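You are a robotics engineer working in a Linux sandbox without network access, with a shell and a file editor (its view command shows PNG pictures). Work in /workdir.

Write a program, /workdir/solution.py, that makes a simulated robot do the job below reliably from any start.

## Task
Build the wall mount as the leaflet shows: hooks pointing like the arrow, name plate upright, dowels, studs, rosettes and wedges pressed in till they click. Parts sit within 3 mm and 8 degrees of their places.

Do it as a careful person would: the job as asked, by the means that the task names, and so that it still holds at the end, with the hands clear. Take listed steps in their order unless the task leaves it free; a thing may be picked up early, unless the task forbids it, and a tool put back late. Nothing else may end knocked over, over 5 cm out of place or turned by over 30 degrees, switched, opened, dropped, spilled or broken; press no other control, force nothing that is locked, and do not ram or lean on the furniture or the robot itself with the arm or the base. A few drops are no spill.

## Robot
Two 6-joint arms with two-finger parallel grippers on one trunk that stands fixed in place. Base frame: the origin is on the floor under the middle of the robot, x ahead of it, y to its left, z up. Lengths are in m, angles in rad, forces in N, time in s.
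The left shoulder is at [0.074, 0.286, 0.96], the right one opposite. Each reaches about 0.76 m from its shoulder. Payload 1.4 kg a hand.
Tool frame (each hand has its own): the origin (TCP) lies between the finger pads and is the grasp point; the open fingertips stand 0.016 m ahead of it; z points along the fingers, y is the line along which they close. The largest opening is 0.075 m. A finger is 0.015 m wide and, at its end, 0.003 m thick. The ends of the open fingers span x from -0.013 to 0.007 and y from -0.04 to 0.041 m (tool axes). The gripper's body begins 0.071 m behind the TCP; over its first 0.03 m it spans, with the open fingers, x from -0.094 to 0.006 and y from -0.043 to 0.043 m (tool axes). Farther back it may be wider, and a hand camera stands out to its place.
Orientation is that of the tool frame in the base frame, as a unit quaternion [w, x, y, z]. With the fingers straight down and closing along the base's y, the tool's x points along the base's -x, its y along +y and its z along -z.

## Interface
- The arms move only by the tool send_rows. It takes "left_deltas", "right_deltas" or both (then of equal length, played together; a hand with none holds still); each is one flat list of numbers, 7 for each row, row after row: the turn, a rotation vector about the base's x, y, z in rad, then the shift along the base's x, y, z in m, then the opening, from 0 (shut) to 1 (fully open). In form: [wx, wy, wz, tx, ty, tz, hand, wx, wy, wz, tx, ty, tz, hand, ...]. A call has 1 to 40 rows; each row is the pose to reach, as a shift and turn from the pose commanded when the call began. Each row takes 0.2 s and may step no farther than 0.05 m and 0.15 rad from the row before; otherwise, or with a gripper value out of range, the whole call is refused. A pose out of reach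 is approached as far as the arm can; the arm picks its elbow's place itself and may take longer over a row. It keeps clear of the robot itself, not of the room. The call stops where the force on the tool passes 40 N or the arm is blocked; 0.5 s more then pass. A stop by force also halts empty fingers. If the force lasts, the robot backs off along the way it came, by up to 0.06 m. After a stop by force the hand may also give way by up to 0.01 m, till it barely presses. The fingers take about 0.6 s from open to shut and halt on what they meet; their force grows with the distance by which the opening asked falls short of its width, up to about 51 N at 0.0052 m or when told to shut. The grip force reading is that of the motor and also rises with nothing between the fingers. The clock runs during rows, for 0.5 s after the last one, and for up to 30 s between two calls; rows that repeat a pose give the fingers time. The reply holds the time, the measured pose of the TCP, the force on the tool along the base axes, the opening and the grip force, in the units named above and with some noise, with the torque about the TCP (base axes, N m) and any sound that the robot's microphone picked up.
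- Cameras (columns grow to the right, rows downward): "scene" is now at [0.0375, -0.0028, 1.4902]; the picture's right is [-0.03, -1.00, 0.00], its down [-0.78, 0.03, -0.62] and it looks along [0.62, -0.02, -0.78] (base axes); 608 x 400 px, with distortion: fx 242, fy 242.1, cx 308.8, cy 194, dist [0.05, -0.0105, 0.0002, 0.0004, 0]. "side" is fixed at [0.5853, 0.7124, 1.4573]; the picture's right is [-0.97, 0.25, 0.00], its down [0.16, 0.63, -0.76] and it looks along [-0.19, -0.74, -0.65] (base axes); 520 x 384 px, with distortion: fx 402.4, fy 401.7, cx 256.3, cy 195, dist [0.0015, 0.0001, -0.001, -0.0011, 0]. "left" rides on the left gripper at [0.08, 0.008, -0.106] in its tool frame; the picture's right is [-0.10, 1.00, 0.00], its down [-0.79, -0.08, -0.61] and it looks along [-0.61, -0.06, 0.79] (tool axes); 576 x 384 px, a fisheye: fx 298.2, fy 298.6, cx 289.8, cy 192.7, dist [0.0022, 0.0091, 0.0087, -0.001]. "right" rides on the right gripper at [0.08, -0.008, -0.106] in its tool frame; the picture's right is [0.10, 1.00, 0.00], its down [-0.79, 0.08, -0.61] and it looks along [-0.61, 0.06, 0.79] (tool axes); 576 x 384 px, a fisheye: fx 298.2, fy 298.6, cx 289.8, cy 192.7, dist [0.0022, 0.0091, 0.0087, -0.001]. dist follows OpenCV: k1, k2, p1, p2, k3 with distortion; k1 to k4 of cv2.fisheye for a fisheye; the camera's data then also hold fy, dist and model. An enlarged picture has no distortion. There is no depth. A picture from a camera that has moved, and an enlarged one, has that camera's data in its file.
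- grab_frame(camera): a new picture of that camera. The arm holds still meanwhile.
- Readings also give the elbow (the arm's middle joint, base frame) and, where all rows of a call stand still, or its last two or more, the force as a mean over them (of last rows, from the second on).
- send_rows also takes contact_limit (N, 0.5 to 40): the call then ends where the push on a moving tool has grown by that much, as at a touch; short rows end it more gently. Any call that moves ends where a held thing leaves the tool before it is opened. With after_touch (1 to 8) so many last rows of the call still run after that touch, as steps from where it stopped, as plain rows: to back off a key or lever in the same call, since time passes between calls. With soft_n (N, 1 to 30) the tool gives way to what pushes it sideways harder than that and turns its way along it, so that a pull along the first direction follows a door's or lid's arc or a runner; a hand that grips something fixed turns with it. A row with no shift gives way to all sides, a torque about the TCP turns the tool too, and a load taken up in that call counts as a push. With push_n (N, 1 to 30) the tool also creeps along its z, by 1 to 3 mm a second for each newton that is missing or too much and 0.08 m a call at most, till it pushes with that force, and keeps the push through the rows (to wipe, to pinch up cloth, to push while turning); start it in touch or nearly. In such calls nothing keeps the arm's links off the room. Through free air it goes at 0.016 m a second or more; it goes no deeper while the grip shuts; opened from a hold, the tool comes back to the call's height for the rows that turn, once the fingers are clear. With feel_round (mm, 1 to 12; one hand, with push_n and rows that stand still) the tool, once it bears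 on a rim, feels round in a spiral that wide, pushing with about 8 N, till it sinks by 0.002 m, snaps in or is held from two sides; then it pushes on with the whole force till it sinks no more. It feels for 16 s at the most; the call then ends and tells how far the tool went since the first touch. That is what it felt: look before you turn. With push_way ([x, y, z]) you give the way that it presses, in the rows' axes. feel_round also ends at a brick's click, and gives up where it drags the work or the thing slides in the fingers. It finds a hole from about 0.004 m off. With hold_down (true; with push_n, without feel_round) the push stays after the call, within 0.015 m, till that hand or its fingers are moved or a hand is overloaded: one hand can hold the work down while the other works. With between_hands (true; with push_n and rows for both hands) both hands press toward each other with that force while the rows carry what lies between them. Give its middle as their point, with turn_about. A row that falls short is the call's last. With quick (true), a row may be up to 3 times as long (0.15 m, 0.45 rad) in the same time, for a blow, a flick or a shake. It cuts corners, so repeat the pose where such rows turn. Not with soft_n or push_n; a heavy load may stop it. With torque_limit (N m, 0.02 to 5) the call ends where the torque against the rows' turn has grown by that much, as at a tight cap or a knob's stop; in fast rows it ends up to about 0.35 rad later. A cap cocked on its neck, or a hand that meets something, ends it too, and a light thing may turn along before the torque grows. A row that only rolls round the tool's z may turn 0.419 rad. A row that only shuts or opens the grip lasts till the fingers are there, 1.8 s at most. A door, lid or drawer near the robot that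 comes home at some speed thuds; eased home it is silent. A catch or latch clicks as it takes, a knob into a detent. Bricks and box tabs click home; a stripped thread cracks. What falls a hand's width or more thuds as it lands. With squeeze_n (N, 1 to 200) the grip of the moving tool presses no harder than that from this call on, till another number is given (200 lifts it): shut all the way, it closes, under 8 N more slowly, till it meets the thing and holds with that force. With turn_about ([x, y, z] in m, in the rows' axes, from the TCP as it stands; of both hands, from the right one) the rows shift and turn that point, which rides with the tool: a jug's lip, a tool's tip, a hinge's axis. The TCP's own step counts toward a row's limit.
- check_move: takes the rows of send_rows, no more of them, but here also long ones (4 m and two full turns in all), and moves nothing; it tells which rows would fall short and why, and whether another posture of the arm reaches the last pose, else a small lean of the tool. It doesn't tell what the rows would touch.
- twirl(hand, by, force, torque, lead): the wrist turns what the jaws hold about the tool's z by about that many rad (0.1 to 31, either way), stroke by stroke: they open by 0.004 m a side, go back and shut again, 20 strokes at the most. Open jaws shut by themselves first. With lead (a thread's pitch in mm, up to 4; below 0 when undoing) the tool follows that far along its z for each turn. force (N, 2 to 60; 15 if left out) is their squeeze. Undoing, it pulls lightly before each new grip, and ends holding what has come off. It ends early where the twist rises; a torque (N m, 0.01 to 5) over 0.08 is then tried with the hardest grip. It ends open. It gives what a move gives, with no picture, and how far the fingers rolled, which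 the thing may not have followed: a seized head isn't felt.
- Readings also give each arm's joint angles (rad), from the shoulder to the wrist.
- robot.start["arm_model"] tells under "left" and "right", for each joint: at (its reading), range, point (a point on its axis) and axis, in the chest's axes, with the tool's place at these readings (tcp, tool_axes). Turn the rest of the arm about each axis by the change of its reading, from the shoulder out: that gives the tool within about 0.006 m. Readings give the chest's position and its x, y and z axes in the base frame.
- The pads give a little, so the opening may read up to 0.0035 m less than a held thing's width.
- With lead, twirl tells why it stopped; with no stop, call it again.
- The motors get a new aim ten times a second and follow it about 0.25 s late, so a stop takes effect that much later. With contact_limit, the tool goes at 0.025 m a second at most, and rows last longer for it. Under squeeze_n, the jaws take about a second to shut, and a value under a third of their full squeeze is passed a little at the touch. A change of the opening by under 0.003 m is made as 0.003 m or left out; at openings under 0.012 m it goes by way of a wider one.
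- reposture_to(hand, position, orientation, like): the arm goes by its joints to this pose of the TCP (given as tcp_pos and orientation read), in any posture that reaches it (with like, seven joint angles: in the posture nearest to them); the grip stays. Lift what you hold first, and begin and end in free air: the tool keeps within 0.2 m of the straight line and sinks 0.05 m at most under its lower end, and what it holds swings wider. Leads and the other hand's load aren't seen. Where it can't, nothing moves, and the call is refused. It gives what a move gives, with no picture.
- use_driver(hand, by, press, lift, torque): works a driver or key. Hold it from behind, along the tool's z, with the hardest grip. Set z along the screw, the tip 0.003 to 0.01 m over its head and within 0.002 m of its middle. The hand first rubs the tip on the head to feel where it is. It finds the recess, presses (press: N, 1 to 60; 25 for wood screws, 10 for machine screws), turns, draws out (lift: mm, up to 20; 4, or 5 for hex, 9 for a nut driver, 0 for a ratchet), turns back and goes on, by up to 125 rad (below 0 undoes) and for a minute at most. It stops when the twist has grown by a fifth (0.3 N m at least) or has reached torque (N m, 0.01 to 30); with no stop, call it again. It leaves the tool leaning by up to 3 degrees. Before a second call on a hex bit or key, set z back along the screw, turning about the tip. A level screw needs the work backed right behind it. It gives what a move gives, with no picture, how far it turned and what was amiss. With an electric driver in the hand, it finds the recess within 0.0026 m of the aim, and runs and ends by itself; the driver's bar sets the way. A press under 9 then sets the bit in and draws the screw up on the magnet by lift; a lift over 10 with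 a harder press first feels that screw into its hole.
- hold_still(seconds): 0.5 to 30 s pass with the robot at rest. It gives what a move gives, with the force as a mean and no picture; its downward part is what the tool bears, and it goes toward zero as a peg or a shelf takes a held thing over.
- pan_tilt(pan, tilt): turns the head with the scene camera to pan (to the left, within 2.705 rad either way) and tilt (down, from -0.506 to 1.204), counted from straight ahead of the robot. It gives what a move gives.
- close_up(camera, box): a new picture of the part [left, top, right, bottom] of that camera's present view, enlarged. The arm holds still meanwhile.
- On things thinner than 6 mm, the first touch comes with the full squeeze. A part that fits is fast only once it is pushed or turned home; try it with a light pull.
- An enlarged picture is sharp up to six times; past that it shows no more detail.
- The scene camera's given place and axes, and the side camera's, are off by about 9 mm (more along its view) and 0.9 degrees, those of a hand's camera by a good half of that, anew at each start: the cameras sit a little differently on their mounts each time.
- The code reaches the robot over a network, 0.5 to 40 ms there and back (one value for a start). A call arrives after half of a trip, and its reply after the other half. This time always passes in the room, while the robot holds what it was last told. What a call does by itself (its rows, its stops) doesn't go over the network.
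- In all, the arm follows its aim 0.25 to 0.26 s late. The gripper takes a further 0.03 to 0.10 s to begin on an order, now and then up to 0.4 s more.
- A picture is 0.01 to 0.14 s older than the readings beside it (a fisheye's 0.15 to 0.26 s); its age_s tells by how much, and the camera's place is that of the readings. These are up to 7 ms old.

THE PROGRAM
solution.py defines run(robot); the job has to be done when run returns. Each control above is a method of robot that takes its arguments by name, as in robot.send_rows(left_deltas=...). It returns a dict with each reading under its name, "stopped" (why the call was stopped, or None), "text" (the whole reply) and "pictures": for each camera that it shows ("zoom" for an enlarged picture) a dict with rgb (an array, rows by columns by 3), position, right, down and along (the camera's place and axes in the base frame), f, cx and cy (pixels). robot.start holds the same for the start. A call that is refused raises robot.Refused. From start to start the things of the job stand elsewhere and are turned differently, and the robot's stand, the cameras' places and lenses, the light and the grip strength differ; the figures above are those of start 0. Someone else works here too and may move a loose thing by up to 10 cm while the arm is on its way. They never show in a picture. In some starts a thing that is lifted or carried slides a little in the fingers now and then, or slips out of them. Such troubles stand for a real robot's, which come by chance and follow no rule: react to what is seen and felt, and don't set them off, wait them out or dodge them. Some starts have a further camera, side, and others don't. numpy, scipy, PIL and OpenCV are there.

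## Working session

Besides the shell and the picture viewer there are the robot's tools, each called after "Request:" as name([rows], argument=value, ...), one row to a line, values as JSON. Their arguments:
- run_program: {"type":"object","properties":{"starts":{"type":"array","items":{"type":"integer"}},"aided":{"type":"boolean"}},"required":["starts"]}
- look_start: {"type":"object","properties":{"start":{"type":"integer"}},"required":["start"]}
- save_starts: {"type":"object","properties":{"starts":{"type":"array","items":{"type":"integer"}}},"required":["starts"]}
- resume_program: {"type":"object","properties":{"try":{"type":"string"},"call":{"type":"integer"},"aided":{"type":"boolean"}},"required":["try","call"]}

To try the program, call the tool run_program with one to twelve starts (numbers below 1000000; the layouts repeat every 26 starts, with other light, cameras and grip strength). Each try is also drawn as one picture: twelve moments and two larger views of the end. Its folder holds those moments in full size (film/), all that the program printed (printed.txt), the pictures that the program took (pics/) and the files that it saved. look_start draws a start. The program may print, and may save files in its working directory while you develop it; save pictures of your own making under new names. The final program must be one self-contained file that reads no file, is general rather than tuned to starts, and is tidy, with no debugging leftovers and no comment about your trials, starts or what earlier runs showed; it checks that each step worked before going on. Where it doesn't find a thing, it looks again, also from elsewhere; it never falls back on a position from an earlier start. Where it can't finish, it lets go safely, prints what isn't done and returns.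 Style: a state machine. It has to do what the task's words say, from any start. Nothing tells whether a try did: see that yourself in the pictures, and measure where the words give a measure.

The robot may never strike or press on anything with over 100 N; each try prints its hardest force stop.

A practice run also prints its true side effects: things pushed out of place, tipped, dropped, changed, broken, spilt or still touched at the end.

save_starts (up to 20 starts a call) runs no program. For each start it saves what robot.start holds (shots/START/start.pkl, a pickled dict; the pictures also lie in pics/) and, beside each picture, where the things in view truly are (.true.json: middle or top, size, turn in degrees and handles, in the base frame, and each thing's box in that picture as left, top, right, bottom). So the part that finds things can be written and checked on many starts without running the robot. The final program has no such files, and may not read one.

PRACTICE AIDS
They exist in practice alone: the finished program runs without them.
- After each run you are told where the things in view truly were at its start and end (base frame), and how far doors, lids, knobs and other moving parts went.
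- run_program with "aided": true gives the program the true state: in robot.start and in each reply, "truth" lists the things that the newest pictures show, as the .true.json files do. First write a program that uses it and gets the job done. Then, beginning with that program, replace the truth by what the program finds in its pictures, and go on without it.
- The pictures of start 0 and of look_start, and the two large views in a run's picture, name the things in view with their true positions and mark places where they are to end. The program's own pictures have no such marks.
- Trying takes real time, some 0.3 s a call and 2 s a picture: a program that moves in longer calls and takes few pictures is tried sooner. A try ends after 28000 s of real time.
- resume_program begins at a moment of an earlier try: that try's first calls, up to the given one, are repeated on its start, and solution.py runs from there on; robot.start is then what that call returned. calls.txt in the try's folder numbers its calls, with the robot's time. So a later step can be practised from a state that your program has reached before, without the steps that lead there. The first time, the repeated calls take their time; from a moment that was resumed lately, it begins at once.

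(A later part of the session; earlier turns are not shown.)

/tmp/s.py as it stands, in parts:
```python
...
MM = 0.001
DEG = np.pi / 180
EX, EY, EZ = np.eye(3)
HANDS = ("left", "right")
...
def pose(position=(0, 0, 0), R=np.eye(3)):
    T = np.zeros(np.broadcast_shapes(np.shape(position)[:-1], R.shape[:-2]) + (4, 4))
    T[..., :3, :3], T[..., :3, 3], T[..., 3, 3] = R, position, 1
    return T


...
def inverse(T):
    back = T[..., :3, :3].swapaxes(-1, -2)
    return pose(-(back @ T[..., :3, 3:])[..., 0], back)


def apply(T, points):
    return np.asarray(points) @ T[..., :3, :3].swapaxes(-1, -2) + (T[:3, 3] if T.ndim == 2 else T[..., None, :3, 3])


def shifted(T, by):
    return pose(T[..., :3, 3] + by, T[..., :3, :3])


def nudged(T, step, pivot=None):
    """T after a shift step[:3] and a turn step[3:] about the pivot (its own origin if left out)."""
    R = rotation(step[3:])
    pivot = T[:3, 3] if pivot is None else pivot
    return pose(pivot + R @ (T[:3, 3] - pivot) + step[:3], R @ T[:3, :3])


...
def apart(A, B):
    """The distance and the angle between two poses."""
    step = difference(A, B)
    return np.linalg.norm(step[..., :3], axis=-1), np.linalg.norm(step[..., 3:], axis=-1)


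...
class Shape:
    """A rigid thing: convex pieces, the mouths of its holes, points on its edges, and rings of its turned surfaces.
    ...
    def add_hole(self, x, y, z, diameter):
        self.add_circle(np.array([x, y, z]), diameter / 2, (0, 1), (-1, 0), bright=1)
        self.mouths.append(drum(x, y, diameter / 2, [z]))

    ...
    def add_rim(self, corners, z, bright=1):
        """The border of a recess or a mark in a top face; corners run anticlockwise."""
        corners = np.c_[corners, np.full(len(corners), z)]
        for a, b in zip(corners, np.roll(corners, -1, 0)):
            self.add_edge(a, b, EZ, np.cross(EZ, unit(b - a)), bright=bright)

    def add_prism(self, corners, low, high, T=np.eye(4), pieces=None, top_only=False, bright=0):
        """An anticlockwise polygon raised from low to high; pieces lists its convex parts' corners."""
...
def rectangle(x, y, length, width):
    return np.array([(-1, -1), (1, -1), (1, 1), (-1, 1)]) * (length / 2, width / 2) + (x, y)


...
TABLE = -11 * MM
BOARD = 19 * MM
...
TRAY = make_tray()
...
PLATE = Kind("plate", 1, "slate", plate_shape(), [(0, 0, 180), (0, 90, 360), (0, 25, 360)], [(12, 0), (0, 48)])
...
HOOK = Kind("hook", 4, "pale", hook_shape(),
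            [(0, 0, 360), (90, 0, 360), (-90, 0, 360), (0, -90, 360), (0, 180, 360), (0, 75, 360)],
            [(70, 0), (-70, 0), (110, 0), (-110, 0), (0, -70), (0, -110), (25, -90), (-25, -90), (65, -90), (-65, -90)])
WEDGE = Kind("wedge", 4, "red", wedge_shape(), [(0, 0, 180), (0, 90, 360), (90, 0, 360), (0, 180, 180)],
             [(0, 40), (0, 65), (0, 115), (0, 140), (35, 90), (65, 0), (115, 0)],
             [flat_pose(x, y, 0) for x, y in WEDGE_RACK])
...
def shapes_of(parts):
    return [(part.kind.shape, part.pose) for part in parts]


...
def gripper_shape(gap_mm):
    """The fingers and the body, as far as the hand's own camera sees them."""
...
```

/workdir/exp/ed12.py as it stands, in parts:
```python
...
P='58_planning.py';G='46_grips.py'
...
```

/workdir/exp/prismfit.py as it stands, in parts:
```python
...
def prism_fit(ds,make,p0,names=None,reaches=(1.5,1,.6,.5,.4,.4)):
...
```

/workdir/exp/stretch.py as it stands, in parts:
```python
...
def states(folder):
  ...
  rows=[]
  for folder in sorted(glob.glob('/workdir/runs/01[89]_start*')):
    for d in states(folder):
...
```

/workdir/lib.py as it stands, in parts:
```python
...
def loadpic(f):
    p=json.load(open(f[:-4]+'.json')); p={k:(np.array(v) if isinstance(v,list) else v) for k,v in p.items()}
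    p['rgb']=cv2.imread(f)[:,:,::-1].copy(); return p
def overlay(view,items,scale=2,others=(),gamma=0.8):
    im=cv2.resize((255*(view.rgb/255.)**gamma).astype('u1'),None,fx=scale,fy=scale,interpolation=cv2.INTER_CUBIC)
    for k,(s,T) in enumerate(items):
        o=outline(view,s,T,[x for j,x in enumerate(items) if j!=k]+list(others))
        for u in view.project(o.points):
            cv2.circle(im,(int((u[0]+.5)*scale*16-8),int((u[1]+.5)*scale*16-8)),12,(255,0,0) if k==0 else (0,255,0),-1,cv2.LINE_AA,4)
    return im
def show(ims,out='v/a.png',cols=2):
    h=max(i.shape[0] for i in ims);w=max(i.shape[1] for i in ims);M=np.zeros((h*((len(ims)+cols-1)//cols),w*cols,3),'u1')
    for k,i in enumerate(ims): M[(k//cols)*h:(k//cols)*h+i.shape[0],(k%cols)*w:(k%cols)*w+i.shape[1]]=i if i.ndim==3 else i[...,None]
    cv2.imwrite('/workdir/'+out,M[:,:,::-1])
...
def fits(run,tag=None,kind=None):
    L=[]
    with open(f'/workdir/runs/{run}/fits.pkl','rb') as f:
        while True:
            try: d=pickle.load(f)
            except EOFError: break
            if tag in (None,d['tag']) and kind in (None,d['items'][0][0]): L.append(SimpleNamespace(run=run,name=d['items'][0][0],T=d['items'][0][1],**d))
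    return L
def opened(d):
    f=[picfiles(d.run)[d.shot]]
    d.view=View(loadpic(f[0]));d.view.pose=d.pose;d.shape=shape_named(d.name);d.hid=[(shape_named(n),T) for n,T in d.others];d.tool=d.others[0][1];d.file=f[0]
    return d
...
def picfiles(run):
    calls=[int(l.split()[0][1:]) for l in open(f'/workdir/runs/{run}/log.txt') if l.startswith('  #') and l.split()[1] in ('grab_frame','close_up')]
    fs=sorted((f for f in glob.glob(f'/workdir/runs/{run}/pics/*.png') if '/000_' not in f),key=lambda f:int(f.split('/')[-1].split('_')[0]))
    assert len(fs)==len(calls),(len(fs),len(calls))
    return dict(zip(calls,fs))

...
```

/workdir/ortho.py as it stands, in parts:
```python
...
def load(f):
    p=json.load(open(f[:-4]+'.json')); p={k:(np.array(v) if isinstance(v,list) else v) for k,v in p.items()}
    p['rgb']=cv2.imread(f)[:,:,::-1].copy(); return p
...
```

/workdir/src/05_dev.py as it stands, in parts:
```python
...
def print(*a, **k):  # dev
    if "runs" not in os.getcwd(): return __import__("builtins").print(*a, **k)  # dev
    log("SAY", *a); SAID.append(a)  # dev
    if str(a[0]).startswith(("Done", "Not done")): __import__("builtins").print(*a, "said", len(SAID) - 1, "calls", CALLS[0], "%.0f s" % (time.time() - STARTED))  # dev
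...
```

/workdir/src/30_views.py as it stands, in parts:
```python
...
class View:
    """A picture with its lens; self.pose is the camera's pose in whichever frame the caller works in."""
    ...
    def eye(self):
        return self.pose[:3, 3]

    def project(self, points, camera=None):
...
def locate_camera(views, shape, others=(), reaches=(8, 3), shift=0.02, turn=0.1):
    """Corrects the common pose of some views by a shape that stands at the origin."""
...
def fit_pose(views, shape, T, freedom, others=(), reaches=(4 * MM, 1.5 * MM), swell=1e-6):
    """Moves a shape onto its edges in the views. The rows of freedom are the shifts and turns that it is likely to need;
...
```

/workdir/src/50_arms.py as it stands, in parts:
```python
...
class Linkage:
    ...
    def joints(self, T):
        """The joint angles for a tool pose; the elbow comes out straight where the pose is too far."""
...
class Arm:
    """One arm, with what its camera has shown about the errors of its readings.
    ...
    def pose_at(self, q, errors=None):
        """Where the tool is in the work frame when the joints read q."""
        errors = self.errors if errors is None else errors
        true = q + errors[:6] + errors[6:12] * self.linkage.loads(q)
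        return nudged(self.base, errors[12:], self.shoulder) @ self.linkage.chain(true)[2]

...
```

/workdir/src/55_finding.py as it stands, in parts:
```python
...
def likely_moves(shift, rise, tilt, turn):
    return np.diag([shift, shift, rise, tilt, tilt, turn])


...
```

```bash
cd /workdir; sed -n 1,48p lib.py; cat > exp/platefit.py <<'E'
from prismfit import *
def plate2(p):
    shape = Shape(2 * MM, rounding=0.5*MM);p=p*MM
    shape.add_prism(rectangle(0, 0, p[0], p[1]), 0, p[2]);shape.add_rim(rectangle(0, 0, p[3], p[4]), p[2]+p[7], bright=-1)
    for y in (-1,1): shape.add_hole(0, y*p[5], p[2], p[6])
    return shape
ds=[]
for run in sorted(r.split('/')[-1] for r in glob.glob('runs/01[89]_*')):
    F=[d for d in fits(run,'refit','plate') if abs(d.T[2,2])>.99 if hasattr(d,'T')] if 0 else fits(run,'refit','plate')
    for d in F[:3]:
        opened(d)
        if d.T[2,2]<.995: continue
        z=min((TABLE,0,BOARD),key=lambda z:abs(z-d.T[2,3])); ray=apply(d.T,PLATE.shape.middle)-d.view.eye
        d.T0=shifted(d.T,ray*(z-d.T[2,3])/ray[2]); d.sd=.25; d.dz=d.T[2,3]-z; ds.append(d)
print(len(ds),np.round([d.dz*1000 for d in ds],1))
prism_fit(ds,plate,[32,86,9,24.2,44.4,31,7.7,0.4])
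E
./py exp/platefit.py
```

```text
import glob as _g
for _f in sorted(_g.glob('/workdir/src/*.py')): exec(compile(open(_f).read(),_f,'exec'))
import pickle,json,glob,time,sys
np.set_printoptions(precision=4,suppress=True,linewidth=200)
def loadpic(f):
    p=json.load(open(f[:-4]+'.json')); p={k:(np.array(v) if isinstance(v,list) else v) for k,v in p.items()}
    p['rgb']=cv2.imread(f)[:,:,::-1].copy(); return p
def overlay(view,items,scale=2,others=(),gamma=0.8):
    im=cv2.resize((255*(view.rgb/255.)**gamma).astype('u1'),None,fx=scale,fy=scale,interpolation=cv2.INTER_CUBIC)
    for k,(s,T) in enumerate(items):
        o=outline(view,s,T,[x for j,x in enumerate(items) if j!=k]+list(others))
        for u in view.project(o.points):
            cv2.circle(im,(int((u[0]+.5)*scale*16-8),int((u[1]+.5)*scale*16-8)),12,(255,0,0) if k==0 else (0,255,0),-1,cv2.LINE_AA,4)
    return im
def show(ims,out='v/a.png',cols=2):
    h=max(i.shape[0] for i in ims);w=max(i.shape[1] for i in ims);M=np.zeros((h*((len(ims)+cols-1)//cols),w*cols,3),'u1')
    for k,i in enumerate(ims): M[(k//cols)*h:(k//cols)*h+i.shape[0],(k%cols)*w:(k%cols)*w+i.shape[1]]=i if i.ndim==3 else i[...,None]
    cv2.imwrite('/workdir/'+out,M[:,:,::-1])
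def kept(run):
    L=pickle.load(open(f'/workdir/runs/{run}/keep.pkl','rb'))
    for k in L:
        v=View.__new__(View);v.__dict__.update(k['state']);v.blurs={};k['view']=v
    return L
def asview(d):
    v=View.__new__(View);v.__dict__.update(d);v.blurs={};v.faint=.15;return v
def mosaics():
    return {s:{**d,'m':asview(d['m']),'wide':asview(d['wide'])} for s,d in pickle.load(open('/workdir/v/mos.pkl','rb')).items()}
def shape_named(n):
    return gripper_shape(n) if isinstance(n,int) else TRAY if n=='tray' else LEAFLET if n=='leaflet' else next(k for k in KINDS if k.name==n).shape
def fits(run,tag=None,kind=None):
    L=[]
    with open(f'/workdir/runs/{run}/fits.pkl','rb') as f:
        while True:
            try: d=pickle.load(f)
            except EOFError: break
            if tag in (None,d['tag']) and kind in (None,d['items'][0][0]): L.append(SimpleNamespace(run=run,name=d['items'][0][0],T=d['items'][0][1],**d))
    return L
def opened(d):
    f=[picfiles(d.run)[d.shot]]
    d.view=View(loadpic(f[0]));d.view.pose=d.pose;d.shape=shape_named(d.name);d.hid=[(shape_named(n),T) for n,T in d.others];d.tool=d.others[0][1];d.file=f[0]
    return d
@functools.lru_cache(None)
def picfiles(run):
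    calls=[int(l.split()[0][1:]) for l in open(f'/workdir/runs/{run}/log.txt') if l.startswith('  #') and l.split()[1] in ('grab_frame','close_up')]
    fs=sorted((f for f in glob.glob(f'/workdir/runs/{run}/pics/*.png') if '/000_' not in f),key=lambda f:int(f.split('/')[-1].split('_')[0]))
    assert len(fs)==len(calls),(len(fs),len(calls))
    return dict(zip(calls,fs))

37 [-0.1 -0.2 -0.  -0.5 -0.1 -0.7 -0.1  0.1 -0.2  0.2 -0.1 -1.3 -0.5  0.4  0.1 -0.1 -0.3 -0.4 -0.5 -0.3  0.  -0.8 -0.1 -0.3 -0.7 -0.2 -0.4 -0.1 -0.3 -0.2 -0.3 -0.6 -0.5 -0.9 -0.7 -0.1 -0.8]
[31.87 85.9   8.97 24.03 44.18 31.14  7.85  0.39]
[0.01 0.03 0.02 0.01 0.02 0.02 0.01 0.01]
018_start52 259 0.25 depth -0.13 [-0.1 0.2 0.1 | 0.7 0.7 0.0] 0.70 0.12
018_start52 262 0.25 depth -0.32 [-0.0 0.0 0.3 | -0.1 0.9 0.1] 0.73 0.10
018_start52 280 0.25 depth -0.40 [0.0 0.1 0.4 | 0.5 -0.4 0.0] 0.93 0.05
018_start54 323 0.25 depth 0.23 [0.0 -0.2 -0.2 | 0.0 0.1 0.0] 0.88 0.06
018_start54 326 0.25 depth -0.19 [-0.0 0.1 0.1 | 0.0 0.0 0.0] 0.82 0.07
018_start54 347 0.25 depth 0.38 [-0.0 -0.3 -0.2 | 0.1 -0.0 -0.0] 0.90 0.05
018_start58 315 0.25 depth -0.36 [-0.1 -0.0 0.4 | -0.3 0.2 0.0] 0.78 0.09
018_start58 318 0.25 depth -0.48 [-0.2 -0.0 0.5 | -0.2 0.1 0.0] 0.75 0.09
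018_start58 337 0.25 depth -0.28 [-0.0 0.0 0.3 | 0.5 0.2 -0.0] 0.84 0.07
018_start60 242 0.25 depth -0.13 [-0.0 -0.1 0.1 | -0.5 -0.3 -0.0] 0.79 0.08
018_start60 245 0.25 depth 0.06 [0.1 -0.1 -0.0 | -0.8 -0.4 -0.0] 0.76 0.08
018_start60 263 0.25 depth 1.05 [-0.2 0.5 -0.9 | 0.0 -0.2 -0.0] 0.82 0.07
018_start61 254 0.25 depth 0.28 [0.2 -0.1 -0.1 | 0.1 0.1 -0.0] 0.78 0.07
018_start61 257 0.25 depth 0.23 [-0.1 -0.7 0.1 | -0.1 -0.0 -0.7] 0.69 0.08
018_start61 292 0.25 depth -0.25 [-0.2 0.1 0.1 | -0.1 -0.0 -0.0] 0.81 0.07
018_start66 254 0.25 depth -0.15 [0.1 -0.0 0.2 | -0.0 -1.0 0.0] 0.90 0.06
018_start97 234 0.25 depth -0.25 [-0.0 -0.2 0.2 | -0.1 0.1 -0.0] 0.91 0.05
018_start97 237 0.25 depth 0.25 [-0.0 0.2 -0.1 | -0.0 0.1 0.0] 0.84 0.06
018_start97 259 0.25 depth 0.10 [-0.0 0.1 -0.0 | -0.1 -0.0 0.0] 0.90 0.05
019_start53 262 0.25 depth -0.16 [-0.1 0.0 0.1 | 0.1 0.1 -0.0] 0.81 0.07
019_start53 265 0.25 depth -0.23 [-0.1 0.0 0.2 | 0.0 -0.1 0.0] 0.78 0.08
019_start53 286 0.25 depth 0.34 [-0.0 0.2 -0.2 | -0.2 0.0 0.0] 0.92 0.05
019_start55 239 0.25 depth -0.13 [-0.1 -0.1 0.1 | 0.1 0.3 0.0] 0.81 0.08
019_start55 242 0.25 depth -0.13 [-0.0 -0.1 0.1 | -0.1 0.2 0.0] 0.76 0.09
019_start55 258 0.25 depth 0.18 [-0.0 0.1 -0.1 | -0.2 0.1 0.0] 0.91 0.05
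019_start56 230 0.25 depth -0.10 [-0.0 -0.0 0.1 | -0.3 0.2 0.0] 0.92 0.05
019_start56 233 0.25 depth -0.00 [-0.0 -0.0 0.0 | -0.1 0.5 -0.0] 0.85 0.07
019_start56 251 0.25 depth -0.28 [0.1 -0.1 0.3 | -0.3 -0.6 -0.0] 0.93 0.05
019_start57 241 0.25 depth -0.38 [-0.1 0.1 0.3 | 0.1 0.4 -0.0] 0.75 0.09
019_start57 244 0.25 depth -0.47 [-0.0 0.2 0.4 | 0.4 0.1 -0.0] 0.74 0.09
019_start57 265 0.25 depth -0.22 [-0.1 0.1 0.2 | 0.0 0.2 -0.0] 0.88 0.06
019_start59 269 0.25 depth 0.62 [-0.2 0.0 -0.6 | -0.2 0.7 0.2] 0.62 0.13
019_start59 272 0.25 depth 0.53 [-0.2 -0.0 -0.5 | -0.5 0.8 0.2] 0.63 0.13
019_start59 275 0.25 depth 0.05 [-0.0 -0.1 -0.0 | -1.0 -0.1 0.1] 0.62 0.12
019_start62 313 0.25 depth 0.31 [0.0 -0.2 -0.2 | 0.1 0.1 -0.0] 0.89 0.06
019_start62 316 0.25 depth -0.15 [0.0 0.1 0.1 | 0.1 -0.1 0.0] 0.74 0.09
019_start62 337 0.25 depth 0.26 [-0.0 -0.2 -0.2 | -0.0 -0.1 0.0] 0.90 0.05
```

```bash
cd /workdir; for d in runs/01[89]_start*; do r=${d##*/}; W=150 ./lg $r '/^== PRESS/{p=1; printf "\n%s %s |", "'$r'", $3; next} /^== /{if(p&&$2!="CHECK"){p=0}; } p&&/^press/{printf " %s %s %s", $2,$3,substr($0,index($0,"["))} p&&/^miss/{m=$0; printf " m(%s %s %s)", substr($2,2),$3,$4} p&&/snap/{printf " SNAP"} p&&/stopped/{printf " STOP"} p&&/^refit/{printf " refit %s", substr($0,index($0,"at"))}'; done | grep -v "^$" | sed 's/  */ /g' | cut -c1-200
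```

```text
018_start52 rosette | left +5/75 [ -0.35 136.129 50.106] m(-0.2 -2.1 1.8) m(0.0 -0.6 1.7) SNAP
018_start52 wedge | left +22/-86 [17.817 71.74 69.175] m(-0.5 -0.5 1.3) SNAP
018_start52 wedge | right +10/90 [ 19.981 -74. 69.868] m(-2.0 3.4 -0.7) m(-0.5 0.4 0.3) SNAP
018_start54 wedge | right +18/87 [ 18.875 -71.875 69.942] m(-0.1 0.8 1.2) SNAP
018_start54 wedge | left +10/-90 [19.981 74. 69.868] m(-2.4 -2.4 -0.4) m(0.1 -0.1 -0.2) SNAP
018_start58 wedge | right +10/90 [ 19.981 -74. 69.868] m(-0.7 -1.0 -0.9) m(-0.0 1.1 1.9) m(0.0 -0.3 1.4) SNAP
018_start58 wedge | left +10/-90 [19.981 74. 69.868] m(-1.7 -2.1 0.7) m(-0.4 0.1 0.6) SNAP
018_start60 stud | left +15/75 [ -1.92 -29.45 54.96] m(1.1 2.5 -0.0) m(-0.0 -0.5 -1.6) SNAP
018_start60 rosette | right -16/-76 [ -2.308 -135.12 50.162] m(1.2 -3.4 1.4) m(-0.2 -0.1 -0.4) SNAP
018_start60 wedge | left -11/91 [19.98 74.423 69.975] m(0.4 3.2 2.1) m(-0.6 1.3 0.4) m(-0.2 0.2 -0.6) SNAP
018_start61 stud | left +20/75 [ -2.924 -29.181 54.828] m(1.6 1.8 2.4) m(0.2 0.8 0.6) SNAP
018_start61 wedge | right +28/83 [ 17.791 -73.183 69.904] m(1.2 -3.3 2.2) m(0.7 0.1 0.5) refit at [ 28.8 -75.1 24.2]
018_start66 wedge | right +11/89 [ 19.98 -72.431 70.15 ] m(-0.8 -0.2 1.6) SNAP
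018_start66 wedge | left +10/-90 [19.981 74. 69.868] m(-0.6 -0.5 1.1) SNAP
018_start97 wedge | right +14/88 [ 19.976 -71.996 70.626] m(-0.7 -0.4 0.6) refit at [ 30.7 -76.1 22.7]
018_start97 wedge | right +14/88 [ 19.976 -71.996 70.626] m(-2.3 1.5 -0.2) m(0.1 1.3 0.1) m(-0.8 0.6 -1.1) m(0.2 0.2 1.6) refit at [ 28.9 -75.4 21.5
018_start97 wedge | right +14/88 [ 19.976 -71.996 70.626] m(-1.5 2.0 -0.0) m(-0.4 -0.6 -0.1) refit at [ 29. -75.2 21.2]
018_start97 wedge | right +14/88 [ 19.976 -71.996 70.626] m(-2.0 1.2 -1.1) m(-0.8 0.7 0.1) m(-0.8 -0.4 -0.5) SNAP
018_start97 wedge | left +16/-89 [18.88 72.37 69.459] m(-1.8 -0.4 0.4) m(-0.1 -0.6 0.1) SNAP
019_start53 wedge | left +10/-90 [19.981 74. 69.868] m(-1.0 -0.5 1.7) m(0.5 -0.4 -0.0) SNAP
019_start55 wedge | right +14/88 [19.976 78.004 70.626] m(-0.0 0.2 0.4) SNAP
019_start55 wedge | right +10/90 [ 19.981 -74. 69.868] m(-1.4 1.4 0.3) m(-0.8 0.9 1.1) m(-0.4 -0.6 0.0) SNAP
019_start56 stud | left +10/60 [ -0.682 -29.452 55.006] m(-0.2 0.2 -0.5) SNAP
019_start56 wedge | right +21/86 [ 18.866 -72.403 70.366] m(-1.1 0.7 2.2) m(-0.0 0.3 0.2) SNAP
019_start56 wedge | left +10/-90 [19.981 74. 69.868] m(-1.7 -1.6 -1.8) m(-0.7 -1.0 -0.8) m(0.3 -0.4 1.3) SNAP
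019_start57 wedge | left +15/90 [18.882 76. 69.175] m(-0.2 3.7 2.0) m(-0.2 -0.4 -0.5) SNAP
019_start57 wedge | left +36/-80 [ 17.747 -74.352 70.062] m(-0.9 -0.8 0.1) m(-0.2 -0.2 -0.7) STOP refit at [ 28. -74.9 30.4]
019_start59 wedge | left +21/-86 [18.866 72.403 70.366] m(-2.1 0.1 2.1) m(0.9 -0.9 0.4) m(0.0 0.5 -1.7) SNAP
019_start59 wedge | right +11/89 [ 19.98 -72.431 70.15 ] m(-1.4 2.3 -0.2) m(-0.9 0.7 0.2) m(0.4 0.2 1.9) SNAP
019_start62 wedge | right +18/87 [ 18.875 -71.875 69.942] m(0.3 0.5 2.6) SNAP
019_start62 wedge | left +10/-90 [19.981 74. 69.868] m(-1.3 -1.9 1.3) m(-1.8 -0.0 -1.7) m(0.2 0.1 -0.2) SNAP
```

```bash
cd /workdir; A=1 W=170 ./lg 019_start57 '/== ALIGN wedge/{n++} n>=3{print}' | sed -n 1,110p | grep -v "^route\|^tray\|confirm" | cut -c1-160 | tail -82
```

```text
  #775 t1110 left 6  at [-74.8  76.2  70.1] F [1.1, -0.2, -0.5] gap 26.6/0
placed wedge clicked
== SURVEY wedge 2101 s, cpu 183, 461 MB
  #776 t1115 left 22  at [-389.9  335.8  288.9] F [-0.7, -0.3, -0.8] gap 26.6/0
== PLAN None 2110 s, cpu 186, 461 MB
plan right 6.233 width 18.0 ('+15/0', 7.0, array([  -4.8, -378. ,    0. ])) ('+15/-0', 7.0, array([-106., -188.,    0.])) grip [-5.449  0.    34.414]
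== APPROACH wedge 2113 s, cpu 188, 461 MB
  #782 t1125 right 22  at [ -17.1 -378.7  112.2] F [-0.5, 0.2, 0.1] gap 32.5/0
refit wedge [-0.3 -0.0 0.3 | 0.1 0.0 -0.5] 0.693 at [  -5.1 -378.1    0.3]
  #785 t1128 right 7 {'contact_limit': 20} at [ -16.2 -378.1   62.9] F [-0.3, -0.7, -0.4] gap 32.5/0
refit wedge [0.4 -0.0 0.5 | 0.0 -0.7 -0.5] 0.656 at [  -4.8 -378.1    0.7]
== GRASP wedge 2127 s, cpu 190, 461 MB
  #788 t1132 right 10 {'contact_limit': 15} at [ -10.8 -377.4   35.8] F [-1.8, 0.3, 0.7] gap 32.5/0
miss [-0.3 0.1 0.8 | 0.3 0.1 -0.0]
  #790 t1133 right 2  at [ -10.8 -377.3   35.7] F [0.1, -0.9, 0.4] gap 17.1/57
== CARRY wedge 2134 s, cpu 190, 461 MB
  #792 t1137 right 16  at [-112.8 -188.    50.5] F [-0.6, -0.4, 0.2] gap 17.1/57
== ALIGN wedge 2139 s, cpu 190, 461 MB
held [0.4 -0.0 -0.1 | 0.2 0.3 -0.5] 0.761 0.98 moved at [-106.8 -187.9   15.7] axis [ 0.5 -0.3]
miss [-0.8 0.1 12.7 | 0.3 0.5 0.5]
  #795 t1140 right 11 {'contact_limit': 12} at [-112.7 -186.7   39.6] F [1.1, 0.5, 0.1] gap 17.1/57
held [0.1 0.0 -0.1 | -0.1 -0.1 -0.2] 0.767 0.981 moved at [-107.1 -185.7    4.8] axis [-0.2 -0.1]
miss [-1.1 2.3 1.8 | 0.1 -0.2 0.1]
  #798 t1144 right 11 {'contact_limit': 12} at [-111.5 -189.1   36.8] F [0.0, 0.2, 1.0] gap 17.1/57
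held [0.0 0.0 -0.1 | -0.1 -0.1 0.1] 0.789 0.981 still at [-106.1 -188.6    2.3] axis [ 0. -0.]
miss [-0.1 -0.6 -0.7 | 0.0 0.0 -0.1]
== ENTER wedge 2155 s, cpu 191, 461 MB
== PUSH wedge 2155 s, cpu 191, 461 MB
  #801 t1146 right 8 {'contact_limit': 16} at [-111.4 -189.7   35.2] F [-1.2, -0.6, 1.3] gap 17.1/57
held [0.1 -0.0 -0.1 | -0.0 0.1 0.0] 0.809 0.981 still at [-106.3 -188.8    0.6] axis [ 0.2 -0.1]
== RELEASE wedge 2163 s, cpu 191, 461 MB
  #804 t1148 right 7  at [-118.2 -189.8   59.2] F [0.2, 0.3, -0.5] gap 31.9/0
== CHECK wedge 2166 s, cpu 191, 461 MB
refit wedge [0.0 -0.0 0.5 | -0.0 0.2 -0.0] 0.742 at [-106.3 -188.8    0.5]
== SURVEY wedge 2168 s, cpu 192, 461 MB
  #807 t1154 right 24  at [-389.4 -535.7  292.8] F [0.3, -0.5, 0.0] gap 31.9/0
== PLAN None 2178 s, cpu 194, 461 MB
plan left 4.277 width 18.0 ('+40/-0', 7.0, array([-106.3, -188.8,    0.5])) ('+40/-0', 4.5, array([28.5, 75. , 28. ])) grip [-12.95    0.     40.969]
== APPROACH wedge 2180 s, cpu 197, 461 MB
  #813 t1166 left 31  at [-129.4 -190.4  105.1] F [-0.2, 0.6, -0.2] gap 31.6/0
refit wedge [-0.3 0.1 0.3 | -0.0 -0.7 0.0] 0.829 at [-106.6 -188.8    0.7]
  #816 t1170 left 8 {'contact_limit': 20} at [-131.3 -189.5   54.7] F [0.4, -0.4, -0.2] gap 31.6/0
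refit wedge [-0.0 -0.0 -0.1 | -0.0 -0.1 -0.1] 0.911 at [-106.6 -188.8    0.6]
== GRASP wedge 2195 s, cpu 197, 461 MB
  #819 t1172 left 9 {'contact_limit': 15} at [-121.7 -190.6   42.3] F [-0.7, 0.8, 0.2] gap 31.6/0
miss [-2.7 -2.6 1.1 | 0.2 0.3 -0.2]
  #821 t1176 left 10 {'contact_limit': 15} at [-119.9 -188.1   41.4] F [-1.5, 0.3, 0.0] gap 31.6/0
miss [-0.8 -0.0 0.2 | -0.3 -0.2 0.0]
  #823 t1177 left 2  at [-119.8 -188.4   41.3] F [0.8, -0.9, 0.3] gap 16.8/57
== CARRY wedge 2205 s, cpu 198, 461 MB
  #825 t1182 left 22  at [  8.7  76.4 119.1] F [0.9, 0.3, 1.1] gap 16.8/57
== ALIGN wedge 2211 s, cpu 198, 461 MB
  slid? (2,) [-0.1 0.3 -0.5 | 0.1 -0.2 0.2] 0.541 ('[0.0 0.3 -0.5 | 0.1 -0.3 0.2]', 0.52)
held [0.4 0.3 0.3 | -0.2 -0.2 -0.1] 0.541 0.985 moved at [21.6 78.4 77.5] axis [-0.6 -0.2]
miss [-6.9 3.7 41.5 | 0.2 -0.6 0.1]
  #828 t1187 left 14 {'contact_limit': 12} at [16.2 73.6 79.1] F [-1.8, 1.0, 0.1] gap 16.8/57
held hidden 0.171 at [28.7 75.9 37. ]
miss [0.2 1.3 1.0 | 0.0 0.1 -0.1]
  #830 t1190 left 11 {'contact_limit': 12} at [15.  72.5 77.4] F [-0.6, 0.5, 0.3] gap 16.8/57
held hidden 0.0 at [27.5 75.3 35.2]
miss [-1.1 0.6 -0.8 | -0.1 0.3 -0.2]
  #832 t1193 left 11 {'contact_limit': 12} at [15.5 72.  77.7] F [-2.2, 0.2, 0.6] gap 16.8/57
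held hidden 0.0 at [28.  74.8 35.5]
miss [-0.6 0.1 -0.5 | -0.1 0.3 -0.2]
== ENTER wedge 2242 s, cpu 199, 461 MB
  #834 t1195 left 8 {'contact_limit': 12} at [15.1 71.4 69.3] F [-1.2, 0.7, 1.1] gap 16.8/57
held hidden 0.0 at [27.6 73.8 27.4]
== RELEASE wedge 2251 s, cpu 200, 461 MB
  #836 t1197 left 6  at [ 5.3 71.4 81.4] F [1.2, 0.2, 0.5] gap 26.6/0
== PRESS wedge 2253 s, cpu 200, 461 MB
press left +15/90 [18.882 76.    69.175]
  #837 t1199 left 4  at [  3.3  74.3 128.7] F [-0.9, 0.4, -0.8] gap 26.6/0
  #838 t1204 left 20  at [ 17.8  76.4 106.3] F [0.3, 1.1, 0.3] gap 7.6/0
  #840 t1207 left 12 {'contact_limit': 15} at [20.1 76.6 81.3] F [-4.3, 1.1, -0.2] gap 7.6/0
miss [-0.2 3.7 2.0 | 0.1 -0.1 0.1]
  #842 t1211 left 11 {'contact_limit': 15} at [20.2 73.1 79.9] F [-1.7, 0.2, -0.7] gap 7.6/0
miss [-0.2 -0.4 -0.5 | -0.0 0.0 0.0]
  #844 t1216 left 19 {'contact_limit': 31} at [21.8 72.6 69.5] F [0.3, 0.4, 2.7] gap 7.6/0 heard: snap
  #845 t1218 left 6  at [ 18.7  72.1 106.3] F [0.8, 0.4, -0.4] gap 7.6/0
placed wedge clicked
== SURVEY wedge 2284 s, cpu 201, 461 MB
  #846 t1223 left 23  at [-390.6  335.2  290.4] F [1.3, 0.2, 0.5] gap 7.6/0
```

```bash
cd /workdir; A=1 W=170 ./lg 019_start57 '/#846 t/{p=1} p{print}' | grep -v "^route\|^tray\|confirm" | cut -c1-200 | sed -n '22,75p'; for r in 018_start97 018_start61; do A=1 W=150 ./lg $r '/^== PRESS wedge/{n++} n>=1{print}' | grep -v "^route\|^tray\|confirm" | grep -E "PRESS|contact_limit': (31|36)|refit|SAY|heard" | head -24; done
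```

```text
miss [1.2 -0.5 0.7 | 0.2 0.4 -0.1]
== ENTER wedge 2333 s, cpu 207, 463 MB
== PUSH wedge 2333 s, cpu 207, 463 MB
  #870 t1255 right 9 {'contact_limit': 16} at [-152.     0.3   33.9] F [-1.3, -1.6, 0.9] gap 17.1/57
held [0.1 -0.0 -0.1 | 0.1 -0.0 0.1] 0.89 0.986 still at [-146.1   -1.3    0.6] axis [-0.2  0.1]
== RELEASE wedge 2340 s, cpu 207, 463 MB
  #873 t1257 right 7  at [-167.8    0.2   54.1] F [0.3, 1.0, -0.5] gap 31.9/0
== CHECK wedge 2342 s, cpu 207, 463 MB
refit wedge [0.2 -0.0 0.4 | 0.0 -0.5 0.1] 0.896 at [-145.9   -1.3    0.4]
== SURVEY wedge 2345 s, cpu 207, 463 MB
  #876 t1264 right 31  at [-389.5 -536.   293.8] F [0.5, -0.4, 0.5] gap 31.9/0
== PLAN None 2355 s, cpu 210, 463 MB
plan left 4.282 width 18.0 ('+41/-0', 7.0, array([-145.9,   -1.3,    0.4])) ('+40/-0', 4.5, array([ 28.5, -75. ,  28. ])) grip [-12.95   -0.     40.969]
== APPROACH wedge 2355 s, cpu 210, 463 MB
  #882 t1272 left 22  at [-169.6   -0.4  103.3] F [-0.5, 0.7, -0.6] gap 32.5/0
refit wedge [-0.4 0.1 0.3 | -0.1 -0.0 -0.3] 0.823 at [-146.3   -1.3    0.7]
  #885 t1276 left 7 {'contact_limit': 20} at [-169.9   -1.9   54.2] F [-0.4, 0.6, 1.1] gap 32.5/0
refit wedge [-0.0 0.1 -0.1 | -0.0 -0.1 -0.1] 0.916 at [-146.3   -1.2    0.7]
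== GRASP wedge 2367 s, cpu 211, 463 MB
  #888 t1279 left 9 {'contact_limit': 15} at [-161.8   -1.7   42.2] F [-2.5, 1.1, 0.1] gap 32.5/0
miss [-2.8 -1.1 0.5 | 0.1 0.1 0.1]
  #890 t1282 left 10 {'contact_limit': 15} at [-159.3   -1.3   41.4] F [-0.6, 0.2, 0.4] gap 32.5/0
miss [-0.4 -1.0 -0.0 | 0.1 0.0 -0.3]
  #892 t1283 left 2  at [-158.9   -1.3   40.9] F [0.3, 0.4, -0.3] gap 16.8/57
== CARRY wedge 2376 s, cpu 212, 463 MB
  #894 t1288 left 21  at [  7.6 -75.2 115.9] F [1.9, -1.7, 0.1] gap 16.8/57
== ALIGN wedge 2382 s, cpu 212, 463 MB
held [-0.1 -0.0 0.0 | -0.2 -0.1 -0.5] 0.945 0.985 moved at [ 18.8 -76.1  75. ] axis [-0.2  0.2]
miss [-9.1 -0.2 39.0 | -0.2 -0.2 0.6]
  #897 t1292 left 14 {'contact_limit': 12} at [ 17.7 -74.5  79.1] F [-2.1, 0.6, 0.1] gap 16.8/56
held hidden 0.0 at [ 29.  -76.2  38.7]
miss [1.1 -0.3 2.7 | -0.2 -0.3 0.1]
  #899 t1295 left 11 {'contact_limit': 12} at [ 16.5 -75.4  75.2] F [0.4, -1.3, 0.5] gap 16.8/57
held hidden 0.0 at [ 27.7 -76.7  34.8]
miss [-0.2 -0.8 -1.2 | -0.0 0.0 0.1]
== ENTER wedge 2399 s, cpu 212, 463 MB
  #901 t1297 left 8 {'contact_limit': 12} at [ 16.1 -74.6  68.1] F [-0.2, 0.3, -0.4] gap 16.8/57
held hidden 0.0 at [ 27.3 -75.7  27.8]
== RELEASE wedge 2406 s, cpu 212, 463 MB
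  #903 t1300 left 6  at [  6.3 -73.9  78.6] F [1.7, -1.2, -0.9] gap 26.6/0
== PRESS wedge 2408 s, cpu 212, 463 MB
press left +36/-80 [ 17.747 -74.352  70.062]
  #904 t1301 left 4  at [  4.1 -76.  128.6] F [2.1, -1.4, 0.2] gap 26.6/0
  #905 t1306 left 19  at [ 16.5 -73.7 106.5] F [-0.9, 0.8, -1.1] gap 7.6/0
  #907 t1309 left 12 {'contact_limit': 15} at [ 18.3 -74.3  82.2] F [1.5, -1.4, -0.1] gap 7.6/0
miss [-0.9 -0.8 0.1 | -0.0 0.2 0.1]
  #909 t1312 left 11 {'contact_limit': 15} at [ 19.2 -73.7  81.1] F [0.1, -0.5, -0.6] gap 7.6/0
miss [-0.2 -0.2 -0.7 | -0.0 0.1 0.1]
  #911 t1318 left 19 {'contact_limit': 31} at [ 20.5 -75.8  70.6] F [-1.6, 0.1, -0.4] gap 7.8/2
  #912 t1323 left 14 {'contact_limit': 36} at [ 20.5 -74.3  70.7] F [0.8, -0.4, 0.2] gap 8.1/4
  #913 t1330 left 14 {'contact_limit': 36} at [ 19.5 -75.4  70. ] F [1.3, -0.8, -1.1] gap 8.4/5
  #914 t1331 left 6  at [ 19.4 -74.1  95.7] F [0.6, -0.1, -0.7] gap 7.6/0 stopped in row 3 (left hand): the held thing left the tool; the commanded pose is now the measur
== CHECK wedge 2465 s, cpu 214, 463 MB
refit wedge [-0.5 0.1 2.6 | -0.3 1.0 -1.0] 0.236 at [ 28.  -74.9  30.4]
== PRESS wedge 1416 s, cpu 118, 459 MB
  #666 t927 right 18 {'contact_limit': 31} at [ 22.3 -73.9  72.9] F [-2.0, -1.0, 0.1] gap 7.4/0
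  #667 t931 right 14 {'contact_limit': 36} at [ 22.7 -74.1  73.2] F [1.0, -0.8, 0.3] gap 7.4/0
  #668 t936 right 14 {'contact_limit': 36} at [ 24.6 -75.6  72.7] F [1.7, 1.4, 1.5] gap 7.4/0
refit wedge [2.2 -1.1 -2.4 | -0.1 -0.3 0.4] 0.809 at [ 30.7 -76.1  22.7]
== PRESS wedge 1467 s, cpu 120, 459 MB
  #682 t959 right 17 {'contact_limit': 31} at [ 23.4 -74.8  72.4] F [1.1, 0.4, 1.7] gap 7.4/0
  #683 t963 right 14 {'contact_limit': 36} at [ 23.  -74.1  72.9] F [-1.1, -1.1, 0.3] gap 7.4/0
  #684 t968 right 14 {'contact_limit': 36} at [ 22.7 -71.9  73. ] F [-1.6, -1.1, 0.3] gap 7.4/0
refit wedge [0.4 -0.4 -1.1 | -0.1 -0.1 0.9] 0.817 at [ 28.9 -75.4  21.5]
== PRESS wedge 1531 s, cpu 122, 459 MB
  #694 t984 right 16 {'contact_limit': 31} at [ 22.3 -73.5  72.9] F [-0.8, -0.4, -0.9] gap 7.4/0
  #695 t989 right 14 {'contact_limit': 36} at [ 24.3 -74.2  72.5] F [1.4, 0.0, 2.0] gap 7.4/1
  #696 t994 right 14 {'contact_limit': 36} at [ 23.  -72.3  72.6] F [2.3, 0.9, 1.5] gap 7.4/0
refit wedge [0.5 -0.2 -0.4 | 0.1 -0.1 0.8] 0.835 at [ 29.  -75.2  21.2]
== PRESS wedge 1590 s, cpu 124, 459 MB
  #708 t1013 right 16 {'contact_limit': 31} at [ 23.4 -72.2  73.3] F [3.7, 1.9, -0.8] gap 7.4/0 heard: snap
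refit wedge [0.5 0.2 0.3 | 0.1 -1.2 0.3] 0.788 at [  -4.3 -377.9    0.3]
refit wedge [-0.4 -0.0 0.4 | -0.0 -0.3 -0.1] 0.736 at [  -4.8 -377.9    0.7]
== PRESS wedge 1691 s, cpu 133, 459 MB
  #749 t1088 left 21 {'contact_limit': 31} at [21.7 74.4 70.2] F [-2.6, 0.6, 0.4] gap 8.1/0 heard: snap
SAY Done.
== PRESS wedge 1675 s, cpu 146, 462 MB
  #776 t1116 right 18 {'contact_limit': 31} at [ 21.5 -71.   68.7] F [2.6, 1.6, 0.2] gap 15.5/41
  #777 t1121 right 14 {'contact_limit': 36} at [ 20.3 -70.6  69.9] F [-2.8, -1.9, 0.6] gap 15.5/40
  #778 t1127 right 14 {'contact_limit': 36} at [ 19.9 -70.5  68. ] F [0.7, 0.2, -1.0] gap 15.5/41
refit wedge [0.3 -0.1 -0.2 | 0.1 -0.1 -0.2] 0.051 at [ 28.8 -75.1  24.2]
SAY The wedge is not where it was taken to be.
  #788 t1149 right 27  at [-57.4 -62.4 127.2] F [-2.8, -1.8, -0.3] gap 75.0/0 heard: thud, thud
refit wedge [-7.1 -7.9 -0.0 | 0.6 -0.0 -0.4] 0.242 at [-54.  -65.9  32.5]
SAY The wedge is not where it was taken to be.
refit wedge [-40.7 0.7 -0.2 | 2.1 3.1 -179.0] 0.308 at [  8.8 -95.4  42.1]
SAY The wedge is not where it was taken to be.
refit wedge [0.7 -9.8 0.1 | -1.3 0.4 -1.0] 0.505 at [-16.6 -67.6  41.6]
refit wedge [0.3 0.1 0.5 | 0.0 -1.4 -0.4] 0.73 at [  -4.4 -377.9    0.5]
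refit wedge [-0.3 -0.1 0.2 | 0.0 -0.3 -0.5] 0.757 at [  -4.7 -378.     0.6]
SAY align: the hand or the wedge met something on the way down
refit wedge [0.4 0.1 0.3 | 0.1 -0.6 0.1] 0.871 at [-144.1 -378.7    0.3]
refit batten [-0.8 0.2 -0.1 | -0.0 -0.1 0.3] 0.713 at [  0.1 -75.3  18.7]
refit hook [-0.4 -0.7 -0.1 | -0.3 0.6 0.0] 0.686 at [ 44.  -75.7  19.2]
SAY Not done: 2 x wedge
```

```bash
cd /workdir; cat > exp/prepress.py <<'E'
from lib import *
from stretch import states
ims=[]
for folder in sorted(glob.glob('/workdir/runs/01[89]_start*')):
    run=folder.split('/')[-1]; P=picfiles(run); seen=set()
    for d in states(folder):
        if d['state']=='PRESS' and d['part'].kind is WEDGE and d['part'].place not in seen:
            seen.add(d['part'].place)
            c=min(k for k in P if k>d['call']); v=View(loadpic(P[c]))
            # locate by the tray
            hand='left' if 'left' in P[c] else 'right'; arm=Arm(hand); arm.__dict__.update(d['arms'][HANDS.index(hand)])
            j=json.load(open(P[c][:-4]+'.json')); 
            told=v.told; nominal=pose(np.array([.08,.008*arm.side,-.106]),arm.mount[:3,:3]); read=told@inverse(nominal)
            tool=arm.pose_at(arm.linkage.joints(read)); v.pose=tool@arm.mount
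            things=shapes_of(d['parts']); others=[*things,(gripper_shape(8),tool)]
            for r in range(2): _,w=locate_camera([v],TRAY,others,(8,4,2.5),0.006,0.03)
            tool=v.pose@inverse(arm.mount); part=d['part']; hid=[(gripper_shape(8),tool),(TRAY,np.eye(4)),*shapes_of(p for p in d['parts'] if p is not part)]
            best=None
            for up in (0,3,6,9):
              for leanb in (0,-5):
                T,wt=fit_pose([v],WEDGE.shape,nudged(shifted(part.place.pose,EZ*up*MM),np.r_[0,0,0,0,leanb*DEG,0],part.place.pose[:3,3]),likely_moves(1*MM,2*MM,4*DEG,1*DEG),hid,(3*MM,1.5*MM,.8*MM))
                if best is None or wt.mean()>best[0]: best=(wt.mean(),T,len(wt))
            T=best[1]; top=apply(T,EZ*.036)-apply(part.place.pose,EZ*.036)
            hook=min((p for p in d['parts'] if p.kind is HOOK),key=lambda p:apart(p.pose,part.pose)[0])
            H,hw=fit_pose([v],HOOK.shape,hook.pose,likely_moves(1*MM,.3*MM,2*DEG,1*DEG),[(gripper_shape(8),tool),(TRAY,np.eye(4)),*shapes_of(p for p in d['parts'] if p is not hook)],(3*MM,1.5*MM,.8*MM))
            print(run,c,hand[0],'%.2f'%w.mean(),'wedge top',(top*1000).round(1),'%.2f'%best[0],best[2],'hook back',((apply(H,np.array([-.012,0,.04]))-apply(hook.place.pose,np.array([-.012,0,.04])))*1000).round(1),'%.2f'%hw.mean())
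            im=overlay(v,[(WEDGE.shape,T)],3,hid); u=(v.project(apply(T,EZ*.03)[None])[0]*3).astype(int); ims.append(np.ascontiguousarray(im[max(u[1]-130,0):u[1]+130,u[0]-130:u[0]+130])); cv2.putText(ims[-1],run[2:3]+run[9:]+' %d'%c,(3,14),0,.5,(255,255,0))
show(ims,cols=6)
E
./py exp/prepress.py
```

```text
018_start52 729 l 0.80 wedge top [ 0.5 -0.4  1.1] 0.72 41 hook back [ 0.8 -0.4  0.3] 0.73
018_start52 769 r 0.78 wedge top [0.4 0.1 0.7] 0.57 41 hook back [ 0.3 -0.5  0.2] 0.77
018_start54 780 r 0.81 wedge top [ 0.  -0.4  2.1] 0.70 41 hook back [0.9 0.3 0.2] 0.71
018_start54 844 l 0.83 wedge top [ 0.4 -0.2  1.3] 0.64 41 hook back [ 0.3 -0.1  0.1] 0.74
018_start58 723 r 0.87 wedge top [0.3 0.  0.7] 0.73 39 hook back [ 0.1 -0.8  0.2] 0.76
018_start58 797 l 0.83 wedge top [ 0.  -0.2  1. ] 0.60 39 hook back [0.1 0.4 0.1] 0.75
018_start60 850 l 0.86 wedge top [ 0.5 -0.1  1.1] 0.52 41 hook back [0.6 0.4 0.3] 0.70
018_start61 771 r 0.75 wedge top [-3.4 -0.1  2.7] 0.01 65 hook back [ 0.7 -0.1  0.5] 0.51
018_start66 711 r 0.91 wedge top [0.3 0.2 0.9] 0.66 43 hook back [0.7 0.  0.2] 0.80
018_start66 778 l 0.90 wedge top [0.2 0.5 2.2] 0.55 42 hook back [ 0.8  0.4 -0.2] 0.72
018_start97 663 r 0.78 wedge top [ 0.6 -0.3  2.2] 0.60 43 hook back [ 0.9 -0.3  0.2] 0.75
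018_start97 744 l 0.85 wedge top [0.3 0.3 2.2] 0.72 41 hook back [ 0.5  0.2 -0. ] 0.76
019_start53 782 l 0.89 wedge top [0.1 0.5 2.1] 0.68 41 hook back [ 1.  -0.  -0.1] 0.77
019_start55 819 r 0.89 wedge top [ 0.4 -0.5  2. ] 0.66 41 hook back [ 1.2 -0.2 -0.2] 0.78
019_start55 854 r 0.89 wedge top [-0.2 -0.1  1.4] 0.48 59 hook back [-0.2  0.2 -0. ] 0.78
019_start56 681 r 0.80 wedge top [ 0.  -0.3  1.8] 0.63 41 hook back [0.6 0.1 0.3] 0.77
019_start56 755 l 0.84 wedge top [0.2 0.6 2.3] 0.63 41 hook back [0.5 0.1 0.1] 0.77
019_start57 839 l 0.80 wedge top [0.6 0.5 0.8] 0.57 41 hook back [ 0.4 -0.5  0.4] 0.68
019_start57 906 l 0.83 wedge top [0.2 0.3 2. ] 0.72 41 hook back [ 0.7 -0.5  0.5] 0.67
019_start59 750 l 0.82 wedge top [ 0.6 -0.2  1.3] 0.69 40 hook back [ 1.  -0.4 -0.1] 0.67
019_start59 789 r 0.77 wedge top [ 0.1 -0.5  2.2] 0.44 48 hook back [ 0.5 -0.   0.9] 0.66
019_start62 1008 r 0.91 wedge top [ 0.  -0.3  2.2] 0.73 41 hook back [ 0.2  0.6 -0. ] 0.76
019_start62 1073 l 0.90 wedge top [0.4 0.1 0.8] 0.64 40 hook back [ 0.9 -0.2 -0. ] 0.77
```

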